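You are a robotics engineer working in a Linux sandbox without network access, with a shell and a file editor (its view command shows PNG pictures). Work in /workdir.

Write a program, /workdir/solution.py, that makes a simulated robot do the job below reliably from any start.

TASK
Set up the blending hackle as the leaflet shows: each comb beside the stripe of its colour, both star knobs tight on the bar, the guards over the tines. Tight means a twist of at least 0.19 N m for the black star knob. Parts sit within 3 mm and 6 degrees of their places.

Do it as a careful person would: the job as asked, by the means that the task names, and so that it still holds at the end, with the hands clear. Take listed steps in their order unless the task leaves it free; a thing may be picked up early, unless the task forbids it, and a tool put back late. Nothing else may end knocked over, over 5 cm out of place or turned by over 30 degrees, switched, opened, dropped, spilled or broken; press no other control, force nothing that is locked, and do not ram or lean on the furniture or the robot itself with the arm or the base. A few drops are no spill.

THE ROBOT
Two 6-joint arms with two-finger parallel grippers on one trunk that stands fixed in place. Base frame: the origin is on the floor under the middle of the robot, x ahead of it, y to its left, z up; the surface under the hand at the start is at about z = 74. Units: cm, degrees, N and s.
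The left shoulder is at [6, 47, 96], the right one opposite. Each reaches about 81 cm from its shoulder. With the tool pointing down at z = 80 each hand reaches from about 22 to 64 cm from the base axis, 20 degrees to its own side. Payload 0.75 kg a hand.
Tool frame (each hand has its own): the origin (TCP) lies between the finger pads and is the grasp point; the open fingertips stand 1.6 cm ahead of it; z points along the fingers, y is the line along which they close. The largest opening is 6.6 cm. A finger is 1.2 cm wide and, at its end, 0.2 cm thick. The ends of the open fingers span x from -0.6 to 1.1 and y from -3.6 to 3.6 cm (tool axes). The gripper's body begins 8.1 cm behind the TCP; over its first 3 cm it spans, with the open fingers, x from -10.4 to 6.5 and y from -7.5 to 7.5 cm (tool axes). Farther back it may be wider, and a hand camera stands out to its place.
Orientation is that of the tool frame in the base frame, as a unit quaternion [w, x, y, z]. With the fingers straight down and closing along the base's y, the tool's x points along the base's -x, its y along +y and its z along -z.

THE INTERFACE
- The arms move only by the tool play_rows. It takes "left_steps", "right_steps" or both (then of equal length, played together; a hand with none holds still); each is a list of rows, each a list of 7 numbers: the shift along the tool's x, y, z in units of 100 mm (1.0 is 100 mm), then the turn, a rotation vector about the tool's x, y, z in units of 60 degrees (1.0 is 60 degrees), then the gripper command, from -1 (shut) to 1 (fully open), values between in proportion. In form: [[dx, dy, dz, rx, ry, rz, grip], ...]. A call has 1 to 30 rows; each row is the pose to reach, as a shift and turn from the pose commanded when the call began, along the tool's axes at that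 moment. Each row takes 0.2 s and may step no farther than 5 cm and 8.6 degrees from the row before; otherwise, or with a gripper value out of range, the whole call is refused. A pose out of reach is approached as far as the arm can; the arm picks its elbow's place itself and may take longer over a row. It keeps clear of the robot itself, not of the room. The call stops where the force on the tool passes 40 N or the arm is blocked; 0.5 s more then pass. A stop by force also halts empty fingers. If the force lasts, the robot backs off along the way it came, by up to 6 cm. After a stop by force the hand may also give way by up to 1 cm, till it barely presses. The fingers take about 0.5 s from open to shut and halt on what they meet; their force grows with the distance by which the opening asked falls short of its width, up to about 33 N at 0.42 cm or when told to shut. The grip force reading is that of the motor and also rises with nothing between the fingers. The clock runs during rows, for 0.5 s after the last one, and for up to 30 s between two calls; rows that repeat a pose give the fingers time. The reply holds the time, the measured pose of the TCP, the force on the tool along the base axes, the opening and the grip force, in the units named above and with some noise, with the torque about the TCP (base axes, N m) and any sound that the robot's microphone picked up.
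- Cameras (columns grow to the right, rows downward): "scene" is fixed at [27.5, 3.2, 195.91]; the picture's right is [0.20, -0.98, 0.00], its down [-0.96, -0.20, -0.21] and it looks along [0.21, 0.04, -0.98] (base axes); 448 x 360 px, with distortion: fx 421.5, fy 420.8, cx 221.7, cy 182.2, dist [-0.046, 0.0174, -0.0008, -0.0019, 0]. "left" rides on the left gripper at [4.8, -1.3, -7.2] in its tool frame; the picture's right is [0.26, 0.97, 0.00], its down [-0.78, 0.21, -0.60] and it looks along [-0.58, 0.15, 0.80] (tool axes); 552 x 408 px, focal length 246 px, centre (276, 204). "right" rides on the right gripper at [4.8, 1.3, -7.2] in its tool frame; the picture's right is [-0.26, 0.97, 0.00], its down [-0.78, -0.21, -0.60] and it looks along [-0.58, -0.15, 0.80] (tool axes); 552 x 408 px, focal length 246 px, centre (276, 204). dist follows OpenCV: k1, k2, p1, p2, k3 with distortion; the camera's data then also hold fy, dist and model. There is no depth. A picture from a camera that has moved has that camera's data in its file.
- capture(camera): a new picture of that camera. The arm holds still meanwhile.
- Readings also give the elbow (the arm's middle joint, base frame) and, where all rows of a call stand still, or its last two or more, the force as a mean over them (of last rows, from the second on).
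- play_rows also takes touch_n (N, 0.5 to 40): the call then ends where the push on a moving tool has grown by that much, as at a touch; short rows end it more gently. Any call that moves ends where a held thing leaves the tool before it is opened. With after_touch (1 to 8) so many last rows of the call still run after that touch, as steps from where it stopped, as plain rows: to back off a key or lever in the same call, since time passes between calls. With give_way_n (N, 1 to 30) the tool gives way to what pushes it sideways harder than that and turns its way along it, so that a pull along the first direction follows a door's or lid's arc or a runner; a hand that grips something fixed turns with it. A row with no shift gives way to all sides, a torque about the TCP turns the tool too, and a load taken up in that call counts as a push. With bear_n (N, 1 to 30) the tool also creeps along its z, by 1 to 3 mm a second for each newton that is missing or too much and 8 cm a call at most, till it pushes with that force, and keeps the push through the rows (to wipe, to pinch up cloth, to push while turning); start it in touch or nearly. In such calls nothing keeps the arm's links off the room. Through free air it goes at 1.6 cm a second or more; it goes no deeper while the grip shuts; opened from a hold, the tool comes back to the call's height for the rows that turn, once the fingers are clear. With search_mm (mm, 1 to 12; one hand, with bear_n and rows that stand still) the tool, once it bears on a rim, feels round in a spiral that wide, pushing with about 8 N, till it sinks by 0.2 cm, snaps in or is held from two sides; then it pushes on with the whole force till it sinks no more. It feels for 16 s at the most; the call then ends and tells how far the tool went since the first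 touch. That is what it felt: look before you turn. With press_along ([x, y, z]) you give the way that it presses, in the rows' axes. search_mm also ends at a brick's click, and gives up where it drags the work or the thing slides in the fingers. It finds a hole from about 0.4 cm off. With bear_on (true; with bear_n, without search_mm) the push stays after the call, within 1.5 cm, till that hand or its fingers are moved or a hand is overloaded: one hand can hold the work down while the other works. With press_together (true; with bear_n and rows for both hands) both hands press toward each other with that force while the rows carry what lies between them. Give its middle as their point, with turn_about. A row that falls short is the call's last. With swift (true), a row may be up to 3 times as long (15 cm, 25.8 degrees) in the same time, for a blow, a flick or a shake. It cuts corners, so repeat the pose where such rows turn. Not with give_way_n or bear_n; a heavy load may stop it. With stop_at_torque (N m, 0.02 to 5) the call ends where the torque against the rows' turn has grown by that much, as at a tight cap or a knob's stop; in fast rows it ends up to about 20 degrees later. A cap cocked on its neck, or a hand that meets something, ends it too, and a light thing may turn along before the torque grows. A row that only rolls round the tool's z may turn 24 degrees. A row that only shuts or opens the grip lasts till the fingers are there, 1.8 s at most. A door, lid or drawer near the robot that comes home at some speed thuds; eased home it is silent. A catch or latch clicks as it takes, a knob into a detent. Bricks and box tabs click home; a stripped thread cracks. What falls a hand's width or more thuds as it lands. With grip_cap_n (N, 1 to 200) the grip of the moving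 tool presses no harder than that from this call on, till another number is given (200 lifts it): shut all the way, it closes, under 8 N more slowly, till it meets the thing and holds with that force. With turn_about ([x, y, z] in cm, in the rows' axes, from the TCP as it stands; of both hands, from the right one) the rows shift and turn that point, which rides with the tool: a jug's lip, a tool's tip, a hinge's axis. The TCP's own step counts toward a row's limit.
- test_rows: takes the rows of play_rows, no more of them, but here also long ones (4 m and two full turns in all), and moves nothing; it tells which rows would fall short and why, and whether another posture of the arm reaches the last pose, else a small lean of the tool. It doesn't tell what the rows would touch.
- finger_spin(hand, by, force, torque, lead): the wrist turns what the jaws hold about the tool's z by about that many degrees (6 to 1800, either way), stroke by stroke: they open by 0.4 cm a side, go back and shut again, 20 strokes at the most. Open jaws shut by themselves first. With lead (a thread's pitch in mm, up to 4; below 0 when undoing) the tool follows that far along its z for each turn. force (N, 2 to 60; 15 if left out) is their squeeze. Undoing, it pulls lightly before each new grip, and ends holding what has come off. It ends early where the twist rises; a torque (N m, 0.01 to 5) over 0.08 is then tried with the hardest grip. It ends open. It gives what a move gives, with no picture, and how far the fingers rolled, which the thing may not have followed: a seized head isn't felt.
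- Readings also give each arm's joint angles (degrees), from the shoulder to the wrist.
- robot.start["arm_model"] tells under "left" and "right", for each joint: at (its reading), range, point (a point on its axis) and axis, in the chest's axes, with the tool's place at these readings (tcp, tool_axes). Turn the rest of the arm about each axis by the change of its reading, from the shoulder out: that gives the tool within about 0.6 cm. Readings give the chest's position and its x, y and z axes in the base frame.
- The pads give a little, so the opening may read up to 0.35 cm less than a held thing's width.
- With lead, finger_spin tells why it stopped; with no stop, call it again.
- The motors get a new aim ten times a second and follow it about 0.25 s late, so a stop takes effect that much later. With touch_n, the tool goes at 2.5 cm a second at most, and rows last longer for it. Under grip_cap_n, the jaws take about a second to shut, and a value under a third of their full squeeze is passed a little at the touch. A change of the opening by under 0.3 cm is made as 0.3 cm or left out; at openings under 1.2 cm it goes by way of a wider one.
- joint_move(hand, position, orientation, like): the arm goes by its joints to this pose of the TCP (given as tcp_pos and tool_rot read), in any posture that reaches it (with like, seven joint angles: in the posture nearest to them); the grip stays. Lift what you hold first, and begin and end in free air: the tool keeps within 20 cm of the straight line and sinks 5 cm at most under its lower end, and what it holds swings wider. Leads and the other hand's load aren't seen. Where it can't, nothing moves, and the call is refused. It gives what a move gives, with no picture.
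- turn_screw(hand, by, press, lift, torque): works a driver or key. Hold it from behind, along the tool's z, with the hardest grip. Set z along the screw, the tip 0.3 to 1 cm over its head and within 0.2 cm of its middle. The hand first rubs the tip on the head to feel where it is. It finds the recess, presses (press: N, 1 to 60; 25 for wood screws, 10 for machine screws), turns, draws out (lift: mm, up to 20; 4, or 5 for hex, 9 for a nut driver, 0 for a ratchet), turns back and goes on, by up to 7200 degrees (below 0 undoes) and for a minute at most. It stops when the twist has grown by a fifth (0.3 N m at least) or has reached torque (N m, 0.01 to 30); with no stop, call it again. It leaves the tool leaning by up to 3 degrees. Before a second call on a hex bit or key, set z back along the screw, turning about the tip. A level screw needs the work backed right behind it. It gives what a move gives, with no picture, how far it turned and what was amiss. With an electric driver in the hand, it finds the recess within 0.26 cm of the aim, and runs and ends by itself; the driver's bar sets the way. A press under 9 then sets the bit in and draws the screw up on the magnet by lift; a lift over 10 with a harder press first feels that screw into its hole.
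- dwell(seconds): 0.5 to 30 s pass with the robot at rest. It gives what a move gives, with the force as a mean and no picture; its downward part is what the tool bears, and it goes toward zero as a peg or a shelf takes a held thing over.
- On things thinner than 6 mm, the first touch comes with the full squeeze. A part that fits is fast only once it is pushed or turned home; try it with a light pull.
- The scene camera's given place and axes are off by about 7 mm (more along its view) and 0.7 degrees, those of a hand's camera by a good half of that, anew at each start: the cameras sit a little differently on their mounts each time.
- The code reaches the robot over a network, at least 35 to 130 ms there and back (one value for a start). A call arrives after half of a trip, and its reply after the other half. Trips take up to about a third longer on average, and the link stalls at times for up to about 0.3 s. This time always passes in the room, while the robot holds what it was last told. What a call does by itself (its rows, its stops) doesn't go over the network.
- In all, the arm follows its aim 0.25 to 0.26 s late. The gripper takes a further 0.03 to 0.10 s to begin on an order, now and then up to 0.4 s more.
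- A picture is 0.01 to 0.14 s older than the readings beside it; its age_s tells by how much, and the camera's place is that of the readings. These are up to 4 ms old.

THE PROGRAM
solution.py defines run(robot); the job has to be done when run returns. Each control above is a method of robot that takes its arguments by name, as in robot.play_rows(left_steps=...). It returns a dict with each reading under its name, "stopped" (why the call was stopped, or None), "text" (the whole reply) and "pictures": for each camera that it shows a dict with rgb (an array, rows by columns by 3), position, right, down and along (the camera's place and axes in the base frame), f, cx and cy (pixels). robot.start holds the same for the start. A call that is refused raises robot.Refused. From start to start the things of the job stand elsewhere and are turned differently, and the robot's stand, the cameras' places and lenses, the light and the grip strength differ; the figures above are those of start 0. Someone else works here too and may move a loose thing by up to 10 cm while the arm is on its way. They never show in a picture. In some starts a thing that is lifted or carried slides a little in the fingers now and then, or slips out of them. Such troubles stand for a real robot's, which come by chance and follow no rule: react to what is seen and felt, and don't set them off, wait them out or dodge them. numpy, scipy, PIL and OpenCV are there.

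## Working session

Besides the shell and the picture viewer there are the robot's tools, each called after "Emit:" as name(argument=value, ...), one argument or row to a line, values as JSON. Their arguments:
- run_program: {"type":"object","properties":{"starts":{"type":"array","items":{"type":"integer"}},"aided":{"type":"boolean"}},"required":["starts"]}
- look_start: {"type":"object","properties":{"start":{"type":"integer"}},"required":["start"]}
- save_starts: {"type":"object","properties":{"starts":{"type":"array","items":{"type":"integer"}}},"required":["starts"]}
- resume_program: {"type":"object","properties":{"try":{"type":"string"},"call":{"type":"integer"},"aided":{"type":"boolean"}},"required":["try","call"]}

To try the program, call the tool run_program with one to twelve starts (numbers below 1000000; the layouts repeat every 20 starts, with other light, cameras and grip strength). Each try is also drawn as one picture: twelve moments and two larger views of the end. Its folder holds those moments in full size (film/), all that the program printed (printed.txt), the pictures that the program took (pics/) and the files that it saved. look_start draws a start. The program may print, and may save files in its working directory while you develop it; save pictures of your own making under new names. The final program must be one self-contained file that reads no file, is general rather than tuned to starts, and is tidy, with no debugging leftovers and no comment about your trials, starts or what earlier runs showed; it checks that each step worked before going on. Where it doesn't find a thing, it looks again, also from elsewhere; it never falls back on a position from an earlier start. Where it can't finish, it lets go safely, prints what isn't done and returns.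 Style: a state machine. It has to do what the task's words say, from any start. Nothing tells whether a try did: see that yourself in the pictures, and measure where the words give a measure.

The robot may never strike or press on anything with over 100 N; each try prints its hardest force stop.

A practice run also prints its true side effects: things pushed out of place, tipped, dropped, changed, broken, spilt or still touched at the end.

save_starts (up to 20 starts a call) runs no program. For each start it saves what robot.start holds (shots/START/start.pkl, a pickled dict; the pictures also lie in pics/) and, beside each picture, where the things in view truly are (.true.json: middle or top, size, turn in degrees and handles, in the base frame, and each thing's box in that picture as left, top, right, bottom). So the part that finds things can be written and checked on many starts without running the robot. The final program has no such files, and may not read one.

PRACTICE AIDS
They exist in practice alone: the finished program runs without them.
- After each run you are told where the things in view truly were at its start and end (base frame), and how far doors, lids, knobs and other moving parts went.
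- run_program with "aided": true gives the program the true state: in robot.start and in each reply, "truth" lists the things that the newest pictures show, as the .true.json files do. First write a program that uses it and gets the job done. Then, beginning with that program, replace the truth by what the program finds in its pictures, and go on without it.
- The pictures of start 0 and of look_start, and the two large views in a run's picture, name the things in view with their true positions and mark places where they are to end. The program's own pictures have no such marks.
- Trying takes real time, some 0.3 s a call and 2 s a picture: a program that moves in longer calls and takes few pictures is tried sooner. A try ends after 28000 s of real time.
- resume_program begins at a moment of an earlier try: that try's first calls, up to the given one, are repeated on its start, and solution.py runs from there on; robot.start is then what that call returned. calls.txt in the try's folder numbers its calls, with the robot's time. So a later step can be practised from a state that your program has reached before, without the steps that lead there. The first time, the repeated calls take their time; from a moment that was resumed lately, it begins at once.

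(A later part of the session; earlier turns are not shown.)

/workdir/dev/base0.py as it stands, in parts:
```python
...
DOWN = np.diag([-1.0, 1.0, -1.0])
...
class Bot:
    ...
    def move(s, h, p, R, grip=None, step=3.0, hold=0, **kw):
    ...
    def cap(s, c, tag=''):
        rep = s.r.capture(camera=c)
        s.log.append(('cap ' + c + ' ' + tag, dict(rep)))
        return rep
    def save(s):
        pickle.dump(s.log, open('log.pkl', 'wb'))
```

```bash
cd /workdir/runs/003_start0; ls . pics film; head -c 9000 printed.txt | tail -c 4800; cat calls.txt | head
```

```text
.:
calls.txt
film
film.png
log.pkl
pics
printed.txt
solution.py

film:
00_0s.png
01_5s.png
02_11s.png
03_11s.png
04_16s.png
05_23s.png
06_29s.png
07_34s.png
08_39s.png
09_39s.png
10_39s.png
11_40s.png

pics:
000_left.json
000_left.png
000_right.json
000_right.png
000_scene.json
000_scene.png
002_right.json
002_right.png
004_right.json
004_right.png
006_right.json
006_right.png
009_right.json
009_right.png
011_right.json
011_right.png
015_right.json
015_right.png
017_right.json
017_right.png
020_right.json
020_right.png
025_left.json
025_left.png
027_left.json
027_left.png
030_left.json
030_left.png
032_left.json
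032_left.png
034_left.json
034_left.png
037_left.json
037_left.png
039_left.json
039_left.png
041_left.json
041_left.png
043_scene.json
043_scene.png
.6], 'yaw': -8.0, 'tilt': 0, 'foot_top_z': [75.3, 77.9]}, {'name': 'black star knob', 'centre': [37.7, -40.5, 75.5], 'size': [2.6, 2.6, 1.8], 'yaw': 33.0, 'tilt': 3, 'foot_top_z': [74.5, 76.5]}, {'name': 'black star knob', 'centre': [43.0, -37.0, 75.5], 'size': [2.6, 2.6, 1.8], 'yaw': -30.0, 'tilt': 0, 'foot_top_z': [74.6, 76.4]}, {'name': 'hackle bar tray', 'centre': [52.6, -30.9, 74.6], 'size': [26.0, 34.0, 1.3], 'yaw': -98.0, 'tilt': 0, 'foot_top_z': [74.0, 75.3]}]
right cmd [ 45. -30. 100.] err [-0.22 -0.05  0.18] [-0.3  0.3  0. ] F [-2.3, -1.0, 1.1] None q [23.7, 13.3, 0.0, 83.7, -0.2, 83.4, 23.6] pics [] clock 2.0 dt 1.2
clock: 2.0
left_tcp_pos: [32.36, 72.1, 107.5]
left_tool_rot: [-0.01, -0.002, 1.0, -0.01]
left_contact_force: [1.6, 1.2, 1.3]
left_torque: [-0.06, 0.12, 0.0]
left_grip_width: 6.6
left_grip_force: 0.1
left_joint angles: [-43.6, 2.0, 0.0, 84.8, -0.1, 94.9, -43.5]
left_elbow: [11.1, 51.81, 125.8]
right_tcp_pos: [44.78, -30.05, 100.18]
right_tool_rot: [-0.003, 0.0, 1.0, -0.003]
right_contact_force: [-2.3, -1.0, 1.1]
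right_torque: [-0.06, 0.19, -0.05]
right_grip_width: 6.6
right_grip_force: 0.0
right_joint angles: [23.7, 13.3, 0.0, 83.7, -0.2, 83.4, 23.6]
right_elbow: [17.61, -41.89, 123.79]
right joints allow a turn about the tool's z of: [150.0, -190.0]
chest position: [0.02, -0.01, 96.0]
chest axes: [[1.0, 0.0, 0.0], [0.0, 1.0, 0.0], [0.0, 0.0, 1.0]]
dict_keys(['stopped', 'text', 'clock', 'left_tcp_pos', 'left_tool_rot', 'left_contact_force', 'left_torque', 'left_grip_width', 'left_grip_force', 'left_joint angles', 'left_elbow', 'right_tcp_pos', 'right_tool_rot', 'right_contact_force', 'right_torque', 'right_grip_width', 'right_grip_force', 'right_joint angles', 'right_elbow', "right joints allow a turn about the tool's z of", 'chest position', 'chest axes', 'truth', 'pictures'])
taken
dict_keys(['stopped', 'text', 'taken', 'truth', 'pictures'])
right cmd [ 45. -30.  88.] err [-0.02  0.04  0.42] [-0.2  0.   0.2] F [1.3, 0.9, 2.8] None q [23.7, 20.1, 0.0, 97.2, -0.2, 62.8, 23.5] pics [] clock 3.5 dt 0.9
right cmd [ 40. -38.  81.] err [-0.35  0.14 -0.1 ] [-0.3  1.1  0.2] F [8.3, 2.9, -5.0] None q [15.2, 17.7, 0.0, 119.2, -0.2, 44.3, 15.1] pics [] clock 5.0 dt 0.9
right cmd [ 40. -26.  81.] err [-0.42 -0.13  0.08] [-0.5  0.2  0.5] F [-6.7, -3.2, 0.8] None q [32.0, 23.5, 0.0, 108.6, -0.2, 48.4, 31.7] pics [] clock 6.5 dt 1.1
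right cmd [ 36. -30.  82.] err [ 0.16 -0.1   0.54] [ 0.2  0.3 -0.1] F [1.1, 1.5, 3.5] None q [52.7, 20.0, 0.0, 149.6, -121.6, 53.8, 169.9] pics [] clock 8.9 dt 1.5
right cmd [ 45. -30.  95.] err [-0.06 -0.19 -0.11] [-0.5  0.2  0.2] F [-7.8, -4.0, -1.3] None q [23.5, 15.6, 0.0, 90.7, -0.3, 74.2, 23.4] pics [] clock 11.2 dt 1.6
right cmd [50. -5. 97.] err [-1.16 -4.91 -0.71] [-0.9  0.6  0.5] F [-7.3, -6.4, -2.0] None q [41.0, 56.1, 0.0, 17.5, -0.3, 107.4, 40.4] pics [] clock 13.5 dt 1.6
right cmd [ 56. -10.  94.] err [-1.29 -4.77 -0.26] [-0.   0.9  0.4] F [1.4, 1.4, 3.6] None q [47.8, 33.0, 0.0, 99.9, -113.5, 52.1, 136.8] pics [] clock 16.2 dt 1.8
right cmd [ 56. -20.  88.] err [-1.19 -4.87  0.03] [0.  0.4 0. ] F [1.9, 1.2, 3.4] None q [37.2, 33.8, 0.0, 116.2, -134.7, 56.7, 158.7] pics [] clock 17.7 dt 1.1
right cmd [ 35. -35. 100.] err [-1.33 -5.06 -0.98] [-0.3  1.1  0.2] F [1.0, 1.5, -5.0] None q [14.1, -11.3, 0.0, 116.0, 0.0, 76.6, 13.8] pics [] clock 20.5 dt 1.9
left cmd [ 35.  45. 105.] err [-0.19  0.01  0.44] [-0.2  1.4  0.1] F [5.6, 0.3, 2.5] None q [3.8, -12.4, 0.0, 104.7, 0.3, 89.2, 3.8] pics [] clock 23.1 dt 1.7
left cmd [ 48.  32. 100.] err [-0.36  0.04  0.22] [0.1 1.1 0.1] F [-8.1, 3.8, -2.6] None q [19.6, 17.6, 0.0, 77.3, 0.4, 86.2, 19.6] pics [] clock 25.1 dt 1.4
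left cmd [44.  28.5 87. ] err [-0.04  0.07  0.6 ] [-0.1  0.8  0.1] F [0.5, 0.0, 2.0] None q [25.7, 20.6, 0.0, 98.1, 0.5, 62.0, 25.5] pics [] clock 26.8 dt 1.1
left cmd [44.  28.5 87. ] err [-0.27  0.07  0.37] [-0.1  1.2  0.7] F [-0.7, 0.5, -0.2] None q [25.7, 20.7, 0.0, 98.5, 0.7, 61.9, -34.0] pics [] clock 29.1 dt 1.5
left cmd [50. -0. 95.] err [-1.87  7.32 -1.42] [ -0.3   0.6 -16. ] F [-1.4, 0.9, 2.1] None q [43.0, 59.9, 0.0, 15.3, 0.6, 105.1, 27.1] pics [] clock 31.7 dt 1.7
left cmd [50.  0. 85.] err [-1.62  7.6  -1.68] [  0.1   0.8 -15.5] F [1.2, -0.7, 1.7] None q [42.8, 57.0, 0.0, 40.7, 0.4, 83.0, 27.2] pics [] clock 33.2 dt 0.9
left cmd [46. -0. 82.] err [-1.93  9.13 -3.36] [  1.1   2.2 -15.9] F [11.2, -11.3, -3.6] None q [44.7, 50.7, 0.0, 62.5, 0.4, 69.3, 28.6] pics [] clock 34.3 dt 0.7
left cmd [54.  0. 82.] err [-3.43  6.9  -2.09] [ 0.   1.  -0.1] F [-10.5, 9.5, 2.6] None q [41.7, 70.2, 0.0, 21.0, 0.6, 89.6, -48.4] pics [] clock 37.2 dt 1.9
left cmd [54. -0. 82.] err [-3.48  6.86 -2.13] [-0.   1.1 -0.6] F [0.6, 0.5, 1.6] None q [41.8, 70.3, 0.0, 21.0, 0.6, 89.6, -48.8] pics [] clock 39.3 dt 1.4
1 2.0 s play_rows
2 2.1 s capture
3 3.5 s play_rows
4 3.6 s capture
5 5.0 s play_rows
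6 5.1 s capture
7 6.5 s play_rows
8 6.6 s capture
9 8.9 s play_rows
10 9.0 s capture
```

View /workdir/runs/003_start0/film.png

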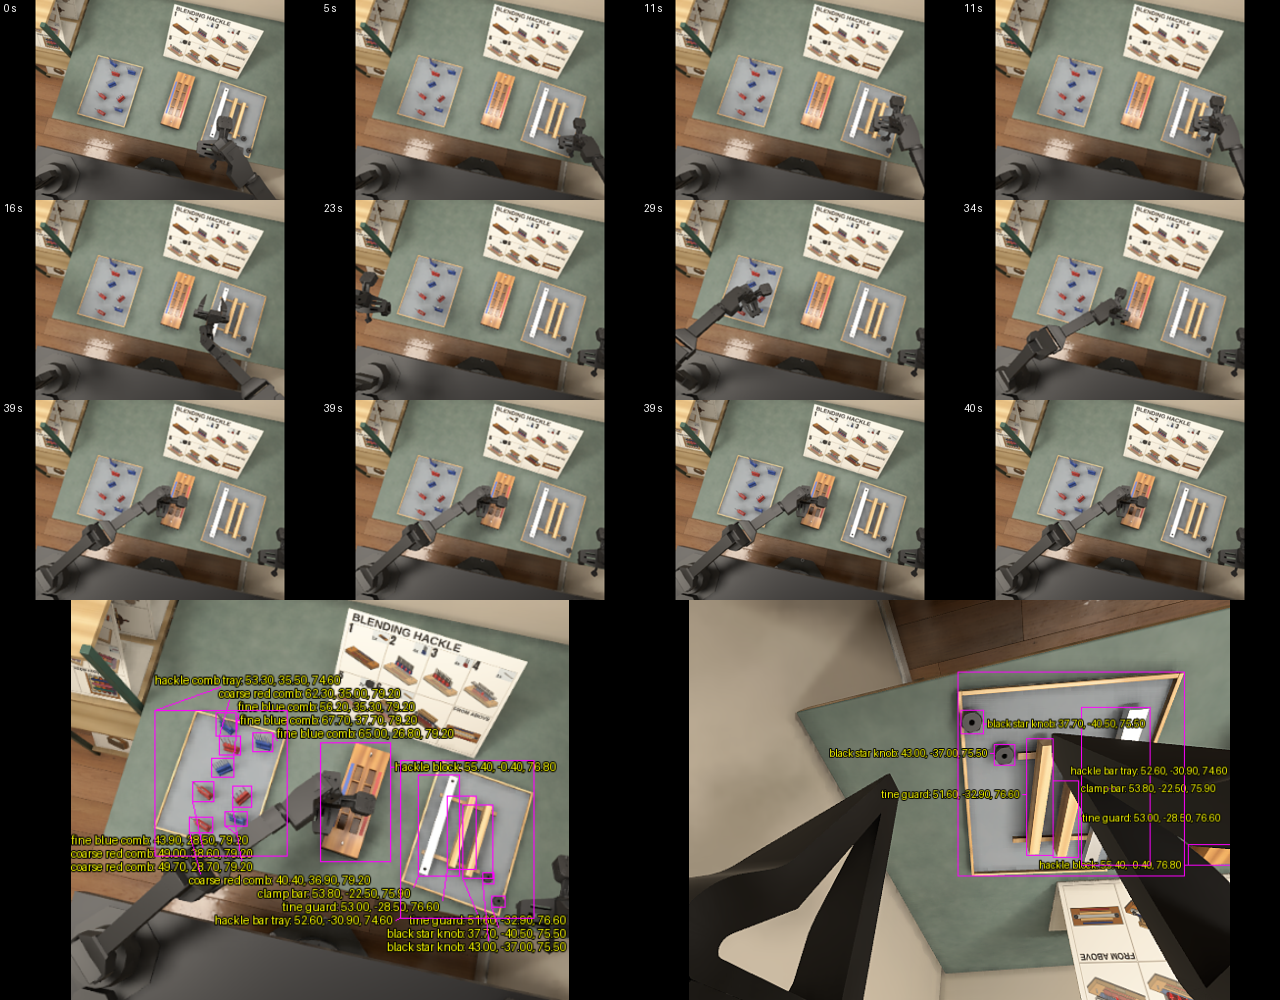

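```bash
cd /workdir; cat > dev/mont.py <<'EOF'
import sys
from PIL import Image, ImageDraw
def mont(files, out, cols=2, scale=1.5, rot=True):
    ims=[Image.open(f).convert('RGB') for f in files]
    w=int(max(i.width for i in ims)*scale); h=int(max(i.height for i in ims)*scale)
    W=Image.new('RGB',(w*cols,h*((len(ims)+cols-1)//cols)))
    for k,(i,f) in enumerate(zip(ims,files)):
        if rot and 'scene' not in f: i=i.rotate(180)
        i=i.resize((int(i.width*scale),int(i.height*scale)),Image.LANCZOS)
        ImageDraw.Draw(i).text((3,3),f.split('/')[-1],fill=(255,255,0))
        W.paste(i,((k%cols)*w,(k//cols)*h))
    W.save(out)
if __name__=='__main__':
    out,cols,scale,rot=sys.argv[1:5]
    mont(sys.argv[5:],out,int(cols),float(scale),int(rot))
EOF
P=runs/003_start0/pics; python3 dev/mont.py tmp/a.png 2 1.6 1 $P/006_right.png $P/009_right.png $P/011_right.png $P/017_right.png;  python3 dev/mont.py tmp/b.png 2 1.6 1 $P/027_left.png $P/030_left.png $P/039_left.png $P/041_left.png
```

```text
(no output)
```

View /workdir/tmp/a.png

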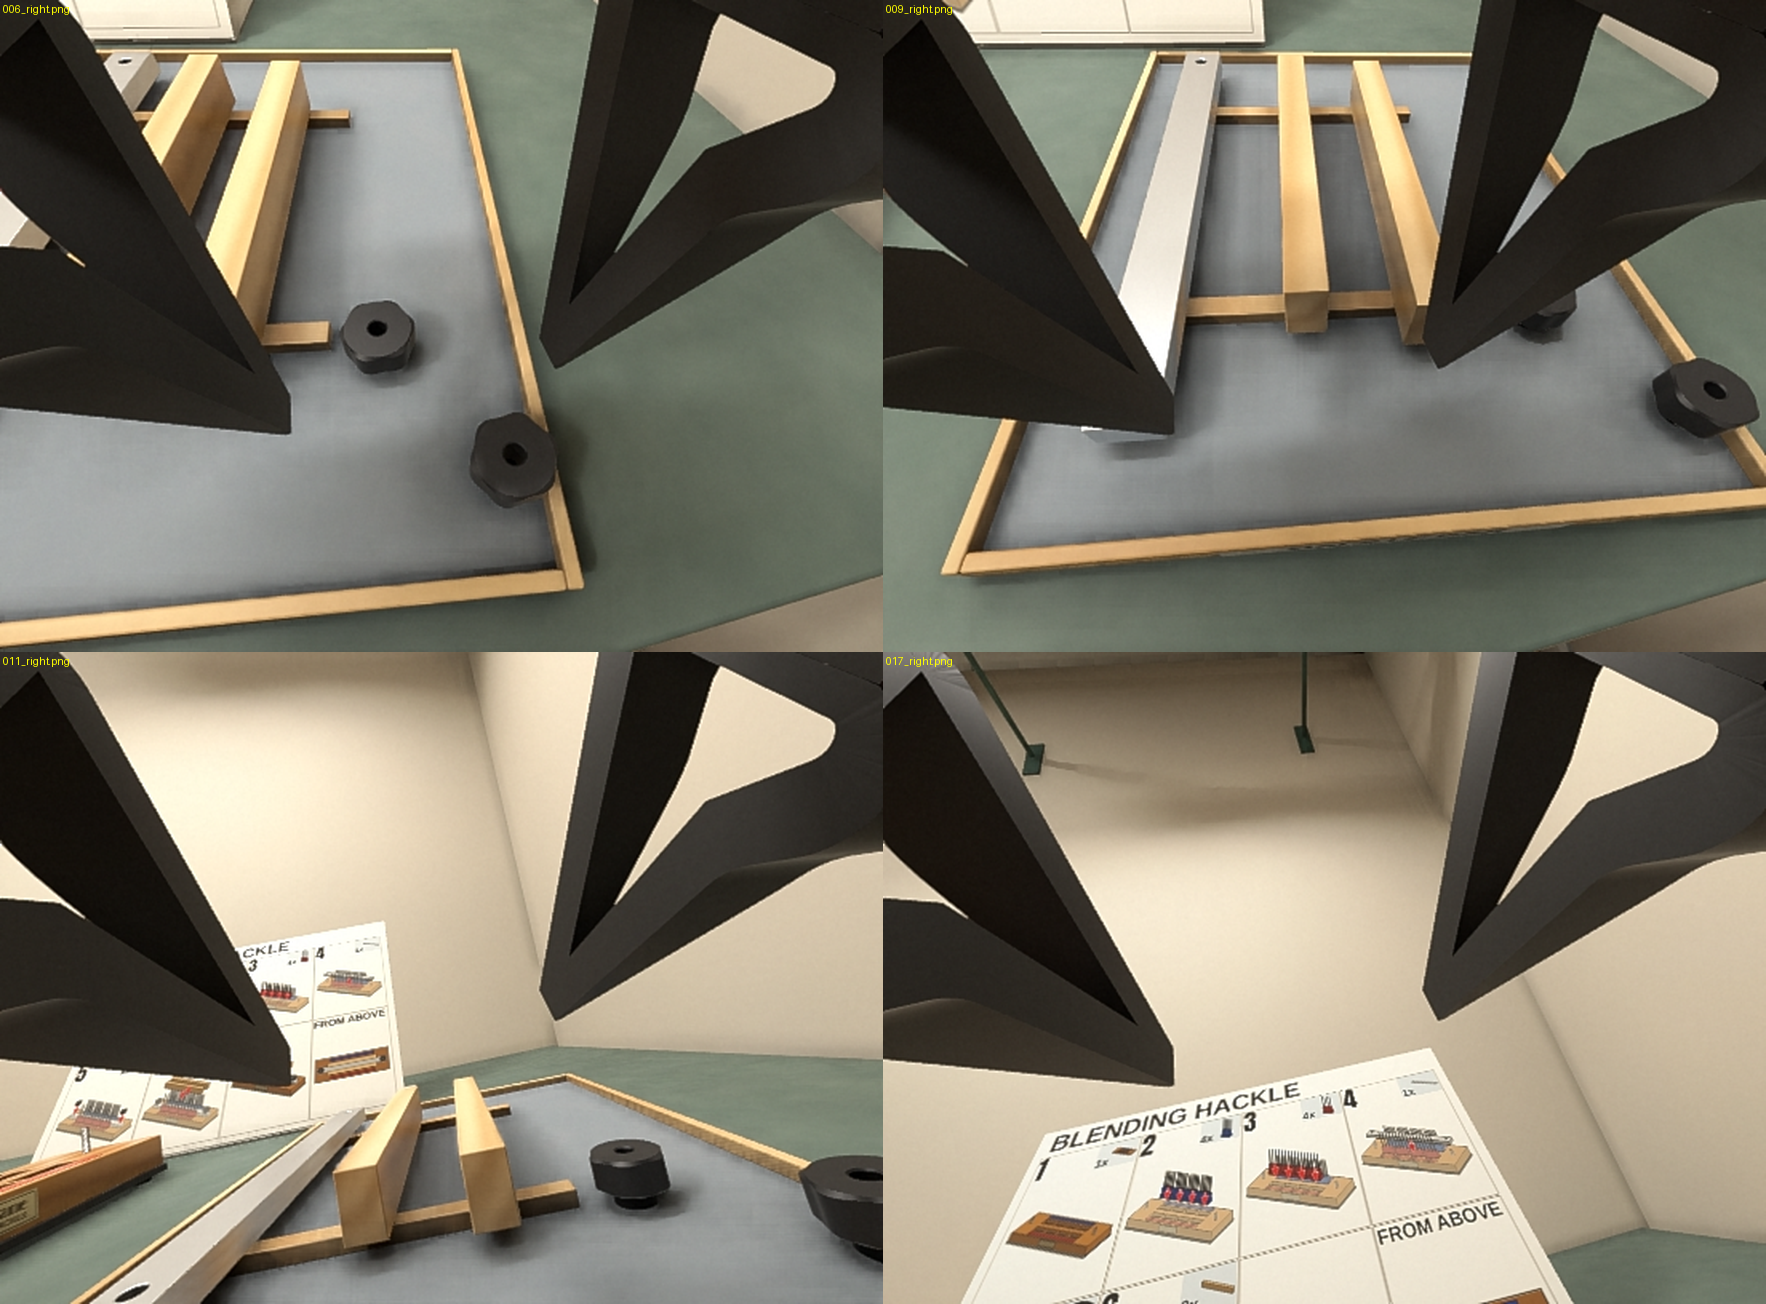

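View /workdir/tmp/b.png

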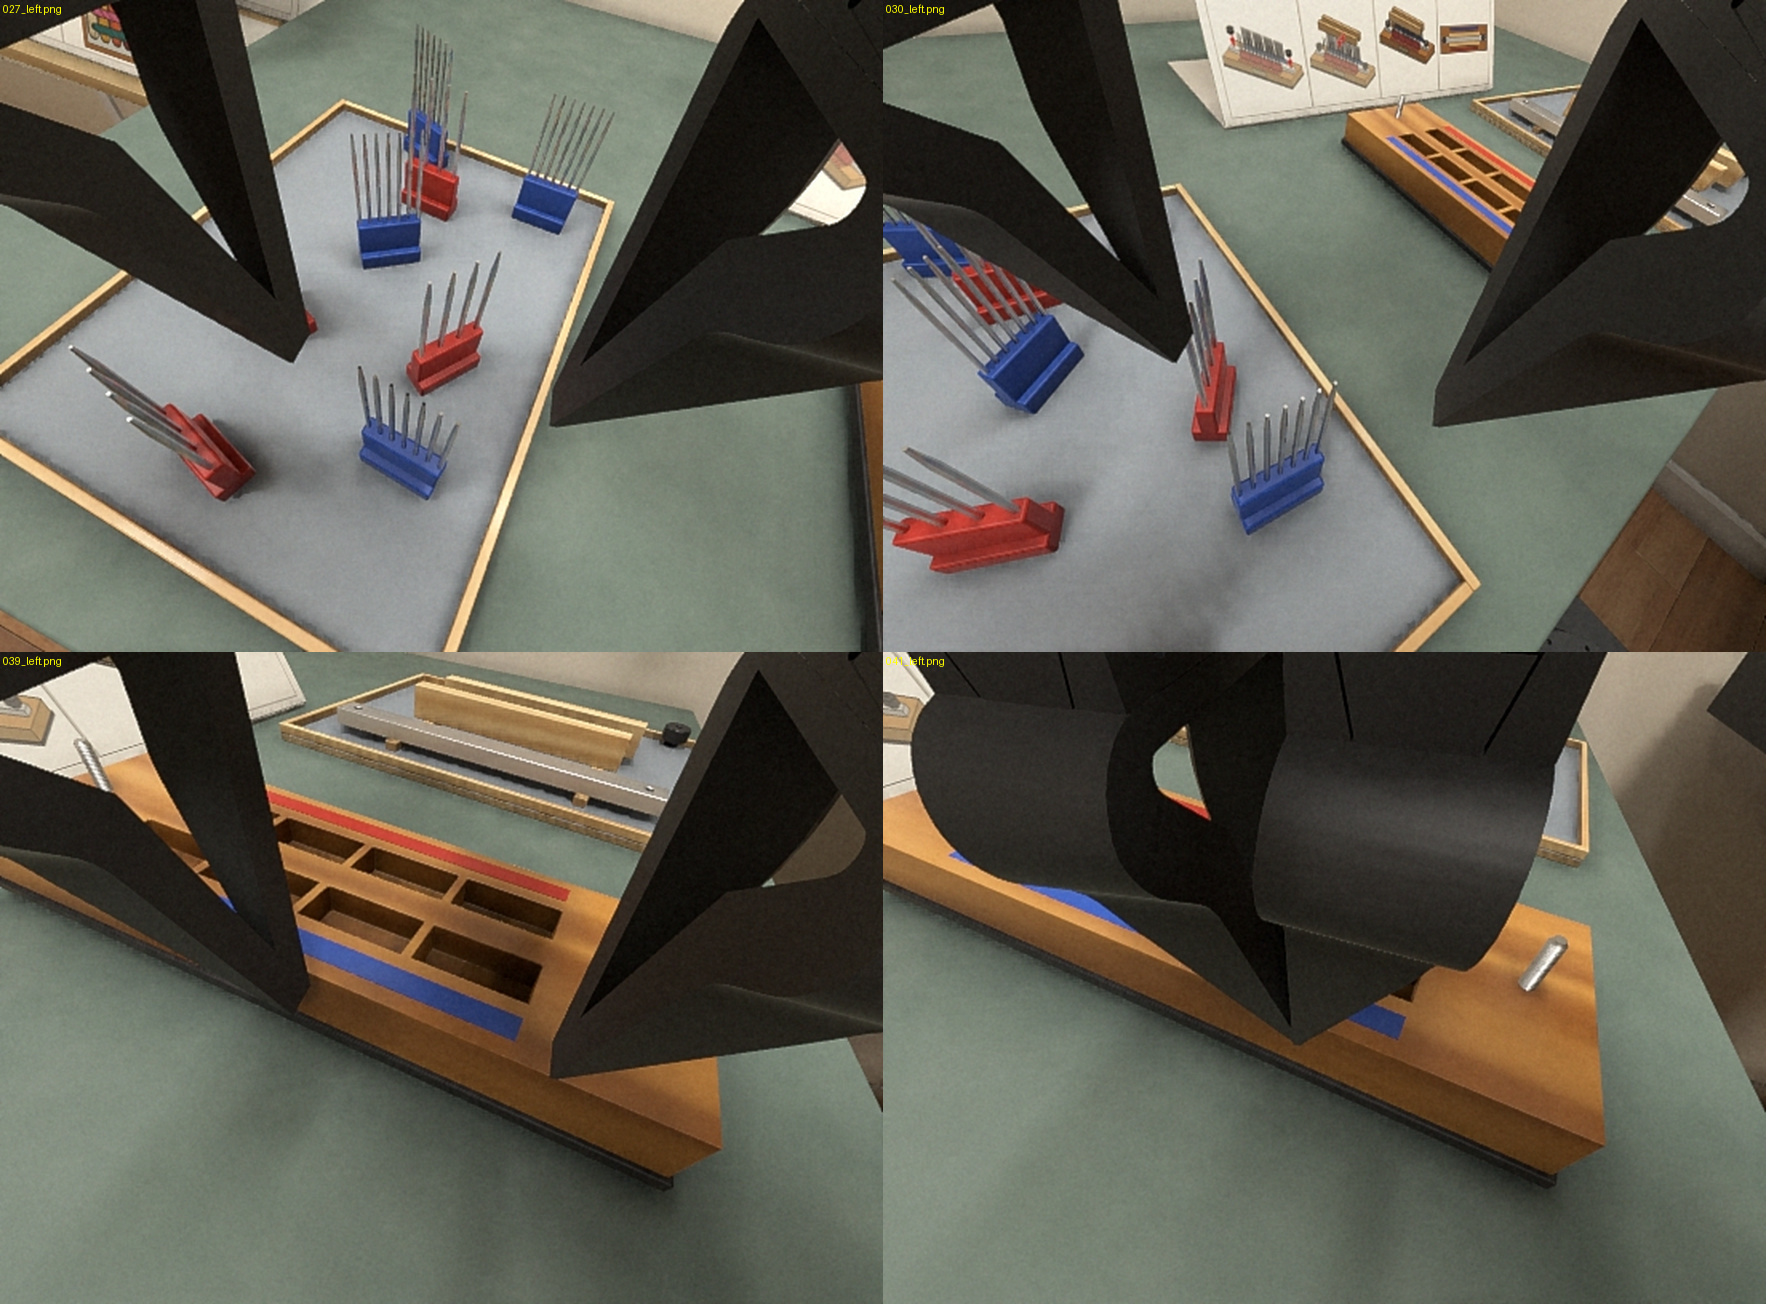

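```bash
cd /workdir; cat > dev/kin0.py <<'EOF'
import numpy as np
from scipy.spatial.transform import Rotation as Rot
def quat_R(q): return Rot.from_quat([q[1], q[2], q[3], q[0]]).as_matrix()
def Rz(d): return Rot.from_euler('z', d, degrees=True).as_matrix()
def Ry(d): return Rot.from_euler('y', d, degrees=True).as_matrix()
def Rx(d): return Rot.from_euler('x', d, degrees=True).as_matrix()
def fk(h,q,L=(6.0,30.0,30.0,19.97)):
    s=1 if h=='right' else -1
    q0,q1,_,q3,q4,q5,q6=q
    p=np.array([6,-47.*s,96]); R=Rz(s*q0)@Ry(q1)
    p=p+R@[L[0],0,L[1]]; R=R@Ry(q3)
    p=p+R@[0,0,L[2]]; R=R@Rz(s*q4)@Ry(q5)@Rz(s*q6)
    return p+R@[0,0,L[3]],R
EOF
cat > tmp/t.py <<'EOF'
import sys; sys.path.insert(0,'dev')
from kin0 import *
import pickle
log=pickle.load(open('runs/003_start0/log.pkl','rb'))
for tag,d in log:
    if tag!='move': continue
    out=[]
    for h in('left','right'):
        p,R=fk(h,d[h+'_joint angles'])
        out+=[(p-d[h+'_tcp_pos']).round(2),np.degrees(Rot.from_matrix(R@quat_R(d[h+'_tool_rot']).T).as_rotvec()).round(2)]
    print(*out)
for tag,d in log:
    if tag=='move' and 'short' in d['text'] or tag=='move' and 'reach' in d['text']: print([l for l in d['text'].split('\n') if not l.startswith(('left_','right_','chest','clock'))])
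# camera in tool frame
last=None
for tag,d in log:
    if tag=='move': last=d; continue
    for c,p in d['pictures'].items():
        if c=='scene': continue
        R=quat_R(last[c+'_tool_rot']); print(c,(R.T@(p['position']-last[c+'_tcp_pos'])).round(2),(R.T@p['right']).round(3),(R.T@p['along']).round(3),p['age_s'])
EOF
python3 tmp/t.py
```

```text
[-0.02  0.03 -0.01] [ 0.05  0.15 -0.12] [0.05 0.02 0.01] [ 0.   -0.06  0.12]
[-0.01  0.03 -0.01] [ 0.05  0.15 -0.12] [ 0.02  0.01 -0.04] [0.03 0.02 0.06]
[-0.01  0.03 -0.  ] [ 0.05  0.15 -0.12] [ 0.06 -0.03 -0.01] [-0.1  -0.02  0.02]
[-0.01  0.03 -0.  ] [ 0.05  0.15 -0.12] [-0.01  0.04 -0.04] [ 0.07  0.12 -0.03]
[-0.01  0.03  0.01] [ 0.05  0.15 -0.12] [-0.    0.04  0.02] [-0.08  0.05  0.  ]
[-0.    0.03  0.01] [ 0.05  0.15 -0.12] [0.04 0.03 0.  ] [-0.01  0.11 -0.05]
[-0.02  0.01 -0.05] [-0.02  0.23 -0.12] [ 0.    0.02 -0.03] [ 0.05 -0.    0.05]
[-0.04 -0.01  0.02] [ 0.05  0.15 -0.12] [ 0.02  0.   -0.02] [-0.   -0.06 -0.06]
[-0.04 -0.01  0.02] [ 0.05  0.15 -0.12] [ 0.04  0.06 -0.04] [-0.11  0.07  0.05]
[-0.    0.02  0.02] [ 0.11  0.08 -0.12] [ 0.04  0.02 -0.  ] [0.03 0.12 0.07]
[-0.01 -0.03 -0.02] [ 0.03  0.14 -0.11] [ 0.02 -0.01  0.02] [0.08 0.03 0.02]
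[ 0.04 -0.03  0.03] [-0.12  0.02 -0.08] [0.04 0.   0.02] [-0.01  0.05  0.02]
[ 0.04 -0.03 -0.  ] [ 0.02  0.02 -0.08] [ 0.05 -0.01 -0.01] [-0.01  0.16  0.02]
[ 0.04  0.01 -0.03] [ 0.01  0.02 -0.03] [0.07 0.   0.05] [ 0.04 -0.03  0.02]
[ 0.05  0.07 -0.03] [ 0.04 -0.   -0.07] [ 0.05  0.02 -0.01] [0.04 0.08 0.02]
[ 0.02 -0.05 -0.  ] [-0.04  0.   -0.03] [ 0.04  0.01 -0.03] [0.04 0.08 0.02]
[ 0.02 -0.01 -0.05] [ 0.05  0.04 -0.08] [0.08 0.03 0.01] [ 0.06 -0.01  0.02]
[0.07 0.05 0.01] [ 0.08  0.02 -0.01] [0.03 0.02 0.04] [ 0.06 -0.01  0.02]
[ 0.03  0.03 -0.05] [ 0.15 -0.06  0.06] [0.02 0.02 0.02] [0.06 0.1  0.02]
['right hand out of reach, approached as far as the arm can: row 8 (row 8: the arm is stretched; short by 2.3 cm and 0.0 degrees)', "right joints allow a turn about the tool's z of: [130.0, -210.0]"]
['left hand out of reach, approached as far as the arm can: row 9 (row 9: the arm is stretched; short by 2.5 cm and 5.0 degrees)', "left joints allow a turn about the tool's z of: [200.0, -140.0]"]
['left hand out of reach, approached as far as the arm can: row 11 (row 11: joint 2 at its end (1 is at the shoulder); short by 0.9 cm and 8.0 degrees)', "left joints allow a turn about the tool's z of: [120.0, -220.0]"]
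right [ 4.83  1.26 -7.18] [-0.254  0.967  0.002] [-0.577 -0.154  0.802] 0.028
right [ 4.87  1.24 -7.19] [-0.256  0.967  0.001] [-0.577 -0.154  0.802] 0.032
right [ 4.88  1.24 -7.21] [-0.256  0.967  0.003] [-0.578 -0.155  0.801] 0.046
right [ 4.84  1.28 -7.22] [-0.258  0.966  0.001] [-0.576 -0.154  0.803] 0.04
right [ 4.87  1.28 -7.27] [-0.252  0.968 -0.   ] [-0.578 -0.151  0.802] 0.047
right [ 4.85  1.2  -7.19] [-0.256  0.967  0.004] [-0.575 -0.155  0.804] 0.017
right [ 4.85  1.26 -7.23] [-0.251  0.968 -0.002] [-0.58  -0.149  0.801] 0.041
right [ 4.87  1.24 -7.23] [-0.251  0.968 -0.002] [-0.577 -0.148  0.803] 0.045
left [ 4.8  -1.2  -7.15] [0.256 0.967 0.003] [-0.576  0.15   0.804] 0.046
left [ 4.88 -1.21 -7.1 ] [0.256 0.967 0.002] [-0.577  0.151  0.802] 0.027
left [ 4.86 -1.18 -7.12] [0.256 0.967 0.002] [-0.579  0.152  0.801] 0.023
left [ 4.86 -1.17 -7.09] [0.256 0.967 0.002] [-0.577  0.151  0.803] 0.041
left [ 4.85 -1.2  -7.1 ] [0.257 0.966 0.002] [-0.577  0.152  0.803] 0.022
left [ 4.89 -1.16 -7.13] [0.256 0.967 0.002] [-0.576  0.151  0.803] 0.025
left [ 4.86 -1.17 -7.15] [0.256 0.967 0.002] [-0.578  0.151  0.802] 0.033
left [ 4.86 -1.19 -7.13] [ 0.258  0.966 -0.   ] [-0.577  0.154  0.802] 0.038
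```

```bash
cd /workdir; cat >> dev/kin0.py <<'EOF'
def ik(h,p,R,L=(6.0,30.0,30.0,19.97)):
    s=1 if h=='right' else -1
    w=np.array(p,float)-R[:,2]*L[3]-[6,-47.*s,96]
    yaw=np.degrees(np.arctan2(w[1],w[0])); r=np.hypot(w[0],w[1]); d=np.hypot(r,w[2])
    L1=np.hypot(L[0],L[1]); off=np.degrees(np.arctan2(L[0],L[1]))
    if d>L1+L[2]-0.05: return None
    a=np.degrees(np.arccos((L1**2+d*d-L[2]**2)/(2*L1*d))); b=np.degrees(np.arccos((d*d-L1**2-L[2]**2)/(2*L1*L[2])))
    q1=np.degrees(np.arctan2(r,w[2]))-a-off; q3=b+off
    M=(Rz(yaw)@Ry(q1+q3)).T@R
    e=Rot.from_matrix(M).as_euler('ZYZ',degrees=True)
    return np.array([s*yaw,q1,0,q3,s*e[0],e[1],s*e[2]])
def ok(h,p,R):
    q=ik(h,p,R)
    return q is not None and q[1]<66 and q[3]>22 and abs(q[4])<110 and 15<q[5]<120 and abs(q[6])<165
EOF
cat > dev/ex2.py <<'EOF'
def run(robot):
    b = Bot(robot)
    T = {t['name']: t for t in robot.start['truth']}
    c = np.array(T['hackle block']['centre'])
    rng = np.random.default_rng(1)
    try:
        for h, s in (('right', -1), ('left', 1)):
            o = 'left' if h == 'right' else 'right'
            b.move(o, [36, -s * 42, 102], DOWN)
            n = 0
            while n < 30:
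                yaw = rng.uniform(-150, 150); tilt = rng.uniform(0, 35); ta = rng.uniform(0, 360)
                R = Rz(ta) @ Ry(tilt) @ Rz(-ta) @ Rz(yaw) @ DOWN
                p = np.array([c[0] + rng.uniform(-16, 10), c[1] + rng.uniform(-16, 16), rng.uniform(85, 100)])
                if not ok(h, p, R): continue
                cam = p + R @ [4.8, -s * 1.3, -7.2]; al = R @ [-0.58, s * 0.15, 0.8]; dn = R @ [-0.78, s * 0.21, -0.6]; rt = R @ [s * .26, .97, 0]
                v = c - cam; u, w = 246 * (v @ rt) / (v @ al), 246 * (v @ dn) / (v @ al)
                if v @ al < 0 or abs(u + s * 10) > 70 or not -130 < w < 20: continue
                p0, R0 = b.cmd[h]; rv = Rot.from_matrix(R0.T @ R).as_rotvec()
                if not all(ok(h, p0 + (p - p0) * t, R0 @ Rot.from_rotvec(rv * t).as_matrix()) for t in np.linspace(0.05, 1, 20)): continue
                b.move(h, p, R, hold=2); b.cap(h); n += 1
            b.move(h, b.cmd[h][0] + [-4, s * 4, 6], b.cmd[h][1])
            q = b.last[h + '_joint angles']
            y = np.degrees(np.arctan2(-b.cmd[h][1][1, 0], -b.cmd[h][1][0, 0]))
            b.move(h, [36, s * 25, 100], Rz(y / 2) @ DOWN)
            b.move(h, [36, s * 25, 100], DOWN)
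        b.cap('scene')
    finally:
        b.save()
EOF
cat dev/kin0.py dev/base0.py dev/ex2.py > solution.py
```

```text
(no output)
```

Emit:
run_program(
  starts=[9,11],
  aided=true,
)

```text
start 9: the program ran to its end; ended at 206 s after 129 calls; force stops 0; side effects: none; picture: runs/004_start9/film.png
truly, at the start (base frame, cm): hackle block middle [42.4, 4.4, 76.8], turned -8.0 degrees; fine blue comb middle [57.4, 44.5, 79.2], turned 150.0 degrees; fine blue comb middle [47.4, 32.8, 79.2], turned -142.0 degrees; fine blue comb middle [29.3, 29.2, 79.2], turned 79.0 degrees; fine blue comb middle [50.3, 25.8, 79.2], turned -39.0 degrees; coarse red comb middle [53.2, 34.0, 79.2], turned 57.0 degrees; coarse red comb middle [46.4, 45.1, 79.2], turned 14.0 degrees; coarse red comb middle [35.2, 25.4, 79.2], turned -9.0 degrees; coarse red comb middle [32.4, 41.4, 79.2], turned -87.0 degrees; clamp bar middle [40.0, -25.2, 75.9], turned 0.0 degrees; tine guard middle [46.5, -32.8, 76.6], turned -2.0 degrees; tine guard middle [46.3, -38.3, 76.6], turned -2.0 degrees; black star knob middle [33.4, -44.2, 75.5], turned -69.0 degrees; black star knob middle [41.6, -42.9, 75.5], turned -32.0 degrees; hackle comb tray middle [43.9, 34.8, 74.6], turned -87.0 degrees; hackle bar tray middle [46.5, -35.3, 74.6], turned -92.0 degrees
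truly, at the end (base frame, cm): hackle block middle [42.4, 4.4, 76.8], turned -8.0 degrees; fine blue comb middle [57.4, 44.5, 79.2], turned 150.0 degrees; fine blue comb middle [47.4, 32.8, 79.2], turned -142.0 degrees; fine blue comb middle [29.3, 29.2, 79.2], turned 79.0 degrees; fine blue comb middle [50.3, 25.8, 79.2], turned -39.0 degrees; coarse red comb middle [53.2, 34.0, 79.2], turned 57.0 degrees; coarse red comb middle [46.4, 45.1, 79.2], turned 14.0 degrees; coarse red comb middle [35.2, 25.4, 79.2], turned -9.0 degrees; coarse red comb middle [32.4, 41.4, 79.2], turned -87.0 degrees; clamp bar middle [40.0, -25.2, 75.9], turned 0.0 degrees; tine guard middle [46.5, -32.8, 76.6], turned -2.0 degrees; tine guard middle [46.3, -38.3, 76.6], turned -2.0 degrees; black star knob middle [33.4, -44.2, 75.5], turned -69.0 degrees; black star knob middle [41.6, -42.9, 75.5], turned -32.0 degrees; hackle comb tray middle [43.9, 34.8, 74.6], turned -87.0 degrees; hackle bar tray middle [46.5, -35.3, 74.6], turned -92.0 degrees
.2 dt 1.2
left cmd [26.6   8.42 96.36] err [-0.    0.1  -0.71] [1.8 0.5 0.4] F [2.8, -10.6, -0.9] None q [76.4, 18.0, 0.0, 92.3, -34.7, 75.5, -23.1] pics [] clock 166.3 dt 2.8
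left cmd [44.    6.83 86.05] err [-0.03  0.21 -0.04] [ 1.   0.4 -0. ] F [-2.4, 3.6, 1.6] None q [46.5, 54.0, 0.0, 41.7, -0.2, 91.5, -12.4] pics [] clock 169.1 dt 1.9
left cmd [ 3.688e+01 -6.000e-02  9.556e+01] err [ 0.02  0.08 -1.49] [ 1.8  1.1 -0.2] F [7.6, -9.7, -1.4] None q [49.7, 40.3, 0.0, 54.0, 20.2, 80.3, 72.3] pics [] clock 172.5 dt 2.2
left cmd [42.34 10.45 92.97] err [-0.2  -0.06 -1.  ] [1.3 1.5 0.1] F [8.4, -9.8, -0.7] None q [48.1, 25.9, 0.0, 81.8, -8.2, 60.0, -8.7] pics [] clock 176.0 dt 2.3
left cmd [42.53  5.07 85.72] err [-0.05  0.14 -0.07] [ 0.7  0.2 -0.2] F [-12.9, 11.7, 0.5] None q [41.4, 58.2, 0.0, 37.1, 21.3, 95.1, -30.9] pics [] clock 178.2 dt 1.4
left cmd [41.25  3.25 85.67] err [-0.24  0.37 -0.87] [ 1.3  0.8 -0.1] F [-3.0, 3.7, -3.0] None q [50.3, 44.1, 0.0, 62.8, 2.4, 67.7, 87.3] pics [] clock 182.2 dt 2.4
left cmd [32.06  4.1  92.8 ] err [-0.14  0.14 -1.15] [1.6 0.9 0. ] F [5.2, -12.7, -1.2] None q [69.9, 32.0, 0.0, 75.8, -29.9, 75.7, 15.2] pics [] clock 186.1 dt 2.6
left cmd [26.42  1.94 99.94] err [-0.    0.11 -1.15] [ 2.2  0.5 -0.1] F [0.5, -0.9, -4.9] None q [73.6, 23.6, 0.0, 73.3, -20.5, 78.8, 3.6] pics [] clock 188.1 dt 1.2
left cmd [30.61  5.72 86.15] err [0.02 0.07 0.35] [ 0.6 -0.  -0.3] F [0.5, -1.4, 4.1] None q [60.7, 30.5, 0.0, 83.9, -4.2, 64.7, 73.6] pics [] clock 191.5 dt 2.0
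left cmd [28.42  1.93 97.17] err [-0.01  0.08 -0.07] [ 0.6  0.2 -0.1] F [-1.7, 3.4, -0.1] None q [63.8, 43.0, 0.0, 41.8, -0.9, 108.0, 23.4] pics [] clock 194.0 dt 1.7
left cmd [40.63  7.9  85.82] err [-0.21  0.2  -0.61] [ 1.3  0.8 -0.2] F [4.0, -4.5, 0.5] None q [52.4, 37.7, 0.0, 74.3, -11.3, 65.7, 46.5] pics [] clock 196.4 dt 1.5
left cmd [49.12 19.32 91.76] err [-0.25  0.1  -0.16] [0.4 0.7 0.2] F [-8.4, 3.7, -1.7] None q [26.1, 23.7, 0.0, 88.0, 21.3, 54.3, -105.9] pics [] clock 200.4 dt 2.6
left cmd [45.12 23.32 97.76] err [ 0.14 -0.21 -0.63] [0.3 1.1 0.1] F [7.6, -5.3, -0.8] None q [23.5, 11.8, 0.0, 95.0, 21.1, 60.2, -106.3] pics [] clock 201.8 dt 0.9
left cmd [ 36.  25. 100.] err [-0.01  0.1  -0.64] [ 0.9  1.1 -0.4] F [2.1, -0.9, -5.1] None q [36.2, 4.5, 0.0, 97.3, -0.1, 79.7, -26.4] pics [] clock 204.0 dt 1.6
left cmd [ 36.  25. 100.] err [-0.05  0.06 -0.55] [ 1.   1.  -0.5] F [2.6, -1.8, -3.2] None q [36.4, 4.4, 0.0, 97.2, -0.2, 79.9, 35.9] pics [] clock 206.2 dt 1.6

start 11: the program ran to its end; ended at 188 s after 129 calls; force stops 0; side effects: none; picture: runs/004_start11/film.png
truly, at the start (base frame, cm): hackle block middle [41.7, -5.2, 76.8], turned -29.0 degrees; fine blue comb middle [51.2, 41.3, 79.2], turned 152.0 degrees; fine blue comb middle [41.4, 37.5, 79.2], turned 66.0 degrees; fine blue comb middle [36.9, 26.3, 79.2], turned 64.0 degrees; fine blue comb middle [51.3, 27.2, 79.2], turned 167.0 degrees; coarse red comb middle [48.5, 33.0, 79.2], turned 8.0 degrees; coarse red comb middle [38.1, 44.7, 79.2], turned 18.0 degrees; coarse red comb middle [45.5, 26.7, 79.2], turned 106.0 degrees; coarse red comb middle [31.6, 30.0, 79.2], turned -93.0 degrees; clamp bar middle [42.3, -26.5, 75.9], turned -5.0 degrees; tine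 guard middle [39.1, -32.5, 76.6], turned 1.0 degrees; tine guard middle [39.2, -38.0, 76.6], turned 1.0 degrees; black star knob middle [33.9, -46.0, 75.5], turned 120.0 degrees; black star knob middle [47.0, -42.4, 75.5], turned -111.0 degrees; hackle comb tray middle [38.9, 35.0, 74.6], turned -83.0 degrees; hackle bar tray middle [39.2, -35.0, 74.6], turned -89.0 degrees
truly, at the end (base frame, cm): hackle block middle [41.7, -5.2, 76.8], turned -29.0 degrees; fine blue comb middle [51.2, 41.3, 79.2], turned 152.0 degrees; fine blue comb middle [36.9, 26.3, 79.2], turned 64.0 degrees; fine blue comb middle [51.3, 27.2, 79.2], turned 167.0 degrees; coarse red comb middle [38.1, 44.7, 79.2], turned 18.0 degrees; coarse red comb middle [45.5, 26.7, 79.2], turned 106.0 degrees; coarse red comb middle [31.6, 30.0, 79.2], turned -93.0 degrees; clamp bar middle [42.3, -26.5, 75.9], turned -5.0 degrees; tine guard middle [39.1, -32.5, 76.6], turned 1.0 degrees; tine guard middle [39.2, -38.0, 76.6], turned 1.0 degrees; black star knob middle [33.9, -46.0, 75.5], turned 120.0 degrees; black star knob middle [47.0, -42.4, 75.5], turned -111.0 degrees; hackle comb tray middle [38.9, 35.0, 74.6], turned -83.0 degrees; hackle bar tray middle [39.2, -35.0, 74.6], turned -89.0 degrees
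49.0 dt 2.8
left cmd [26.08 -0.58 99.07] err [-0.18  0.34  0.19] [ 0.6  0.4 -0.5] F [-1.5, 8.7, -2.0] None q [73.1, 13.5, 0.0, 91.3, -20.7, 48.7, 34.0] pics [] clock 152.3 dt 2.3
left cmd [36.88 -8.37 86.19] err [-0.1   0.05  0.04] [ 0.8  0.2 -0.6] F [-9.3, 13.9, -1.2] None q [56.9, 63.5, 0.0, 24.0, 13.0, 81.8, 93.8] pics [] clock 155.8 dt 2.4
left cmd [28.78 -1.37 92.05] err [ 0.06  0.17 -0.86] [ 1.6  0.6 -0.5] F [6.5, -11.4, -1.6] None q [64.8, 24.4, 0.0, 87.6, -0.3, 45.3, 109.2] pics [] clock 157.9 dt 1.4
left cmd [27.86 -1.36 94.6 ] err [ 0.07  0.11 -0.82] [1.5 0.9 0.1] F [4.8, -11.4, -1.4] None q [66.5, 17.9, 0.0, 95.8, -4.5, 34.2, 105.3] pics [] clock 159.4 dt 1.0
left cmd [38.86  1.55 99.56] err [-0.2  -0.04  0.03] [ 0.4  0.6 -0.2] F [-10.1, 13.8, -5.8] None q [55.3, 42.3, 0.0, 37.5, -2.8, 94.9, -6.2] pics [] clock 163.1 dt 2.6
left cmd [41.84 -2.93 87.9 ] err [-0.01  0.11 -0.04] [ 0.7  0.3 -0.5] F [-0.5, 0.2, 2.4] None q [55.2, 61.0, 0.0, 24.5, -2.9, 87.8, 81.4] pics [] clock 166.4 dt 2.2
left cmd [25.9  -1.18 96.36] err [-0.07  0.03 -1.05] [1.9 0.2 0.2] F [2.3, -15.4, 0.5] None q [79.8, 36.6, 0.0, 62.2, -33.5, 86.8, -27.0] pics [] clock 171.1 dt 2.9
left cmd [41.64  0.85 92.97] err [-0.1   0.42  0.09] [ 0.8  0.4 -0.3] F [-5.0, 7.7, -1.0] None q [55.3, 39.4, 0.0, 56.6, -9.7, 71.6, -3.1] pics [] clock 173.8 dt 1.7
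left cmd [31.36 -5.5  92.8 ] err [-0.32 -0.05  0.01] [ 0.8  0.4 -0.8] F [-3.1, 12.5, -1.5] None q [74.1, 56.1, 0.0, 29.2, -29.1, 96.2, 7.5] pics [] clock 175.9 dt 1.3
left cmd [25.72 -7.66 99.94] err [ 0.04 -0.07 -1.73] [ 2.3  0.5 -0.1] F [0.1, -0.9, -4.1] None q [77.0, 53.4, 0.0, 21.5, -20.9, 100.8, -0.9] pics [] clock 177.8 dt 1.2
left cmd [29.91 -3.88 86.15] err [-0.15  0.25 -1.3 ] [ 2.   0.6 -0.7] F [7.9, -18.6, -1.3] None q [66.3, 50.0, 0.0, 51.4, -3.9, 79.5, 77.8] pics [] clock 181.1 dt 2.3
left cmd [39.93 -1.7  85.82] err [-0.1   0.02 -0.03] [0.6 0.4 0.2] F [-9.8, 17.3, -0.9] None q [58.7, 57.3, 0.0, 36.1, -10.6, 84.5, 49.5] pics [] clock 183.0 dt 1.3
left cmd [35.93  2.3  91.82] err [ 0.06  0.14 -1.16] [ 1.7  1.  -0.2] F [7.6, -13.1, 0.1] None q [60.0, 39.6, 0.0, 60.0, -10.8, 79.8, 51.5] pics [] clock 184.3 dt 0.8
left cmd [ 36.  25. 100.] err [ 0.34 -0.16 -0.19] [ 0.6  0.5 -0.3] F [8.4, -6.2, 0.6] None q [36.2, 4.7, 0.0, 96.1, -0.1, 80.1, 30.7] pics [] clock 186.7 dt 1.6
left cmd [ 36.  25. 100.] err [ 0.23 -0.08 -0.2 ] [ 0.6  0.7 -0.5] F [6.6, -4.6, -0.1] None q [36.2, 4.5, 0.0, 96.4, -0.1, 80.1, 35.6] pics [] clock 187.5 dt 0.5
```

```bash
cd /workdir; P=runs/004_start9/pics; python3 dev/mont.py tmp/a.png 5 0.65 1 $(ls $P/*_right.png | sed -n 2,21p)
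```

```text
(no output)
```

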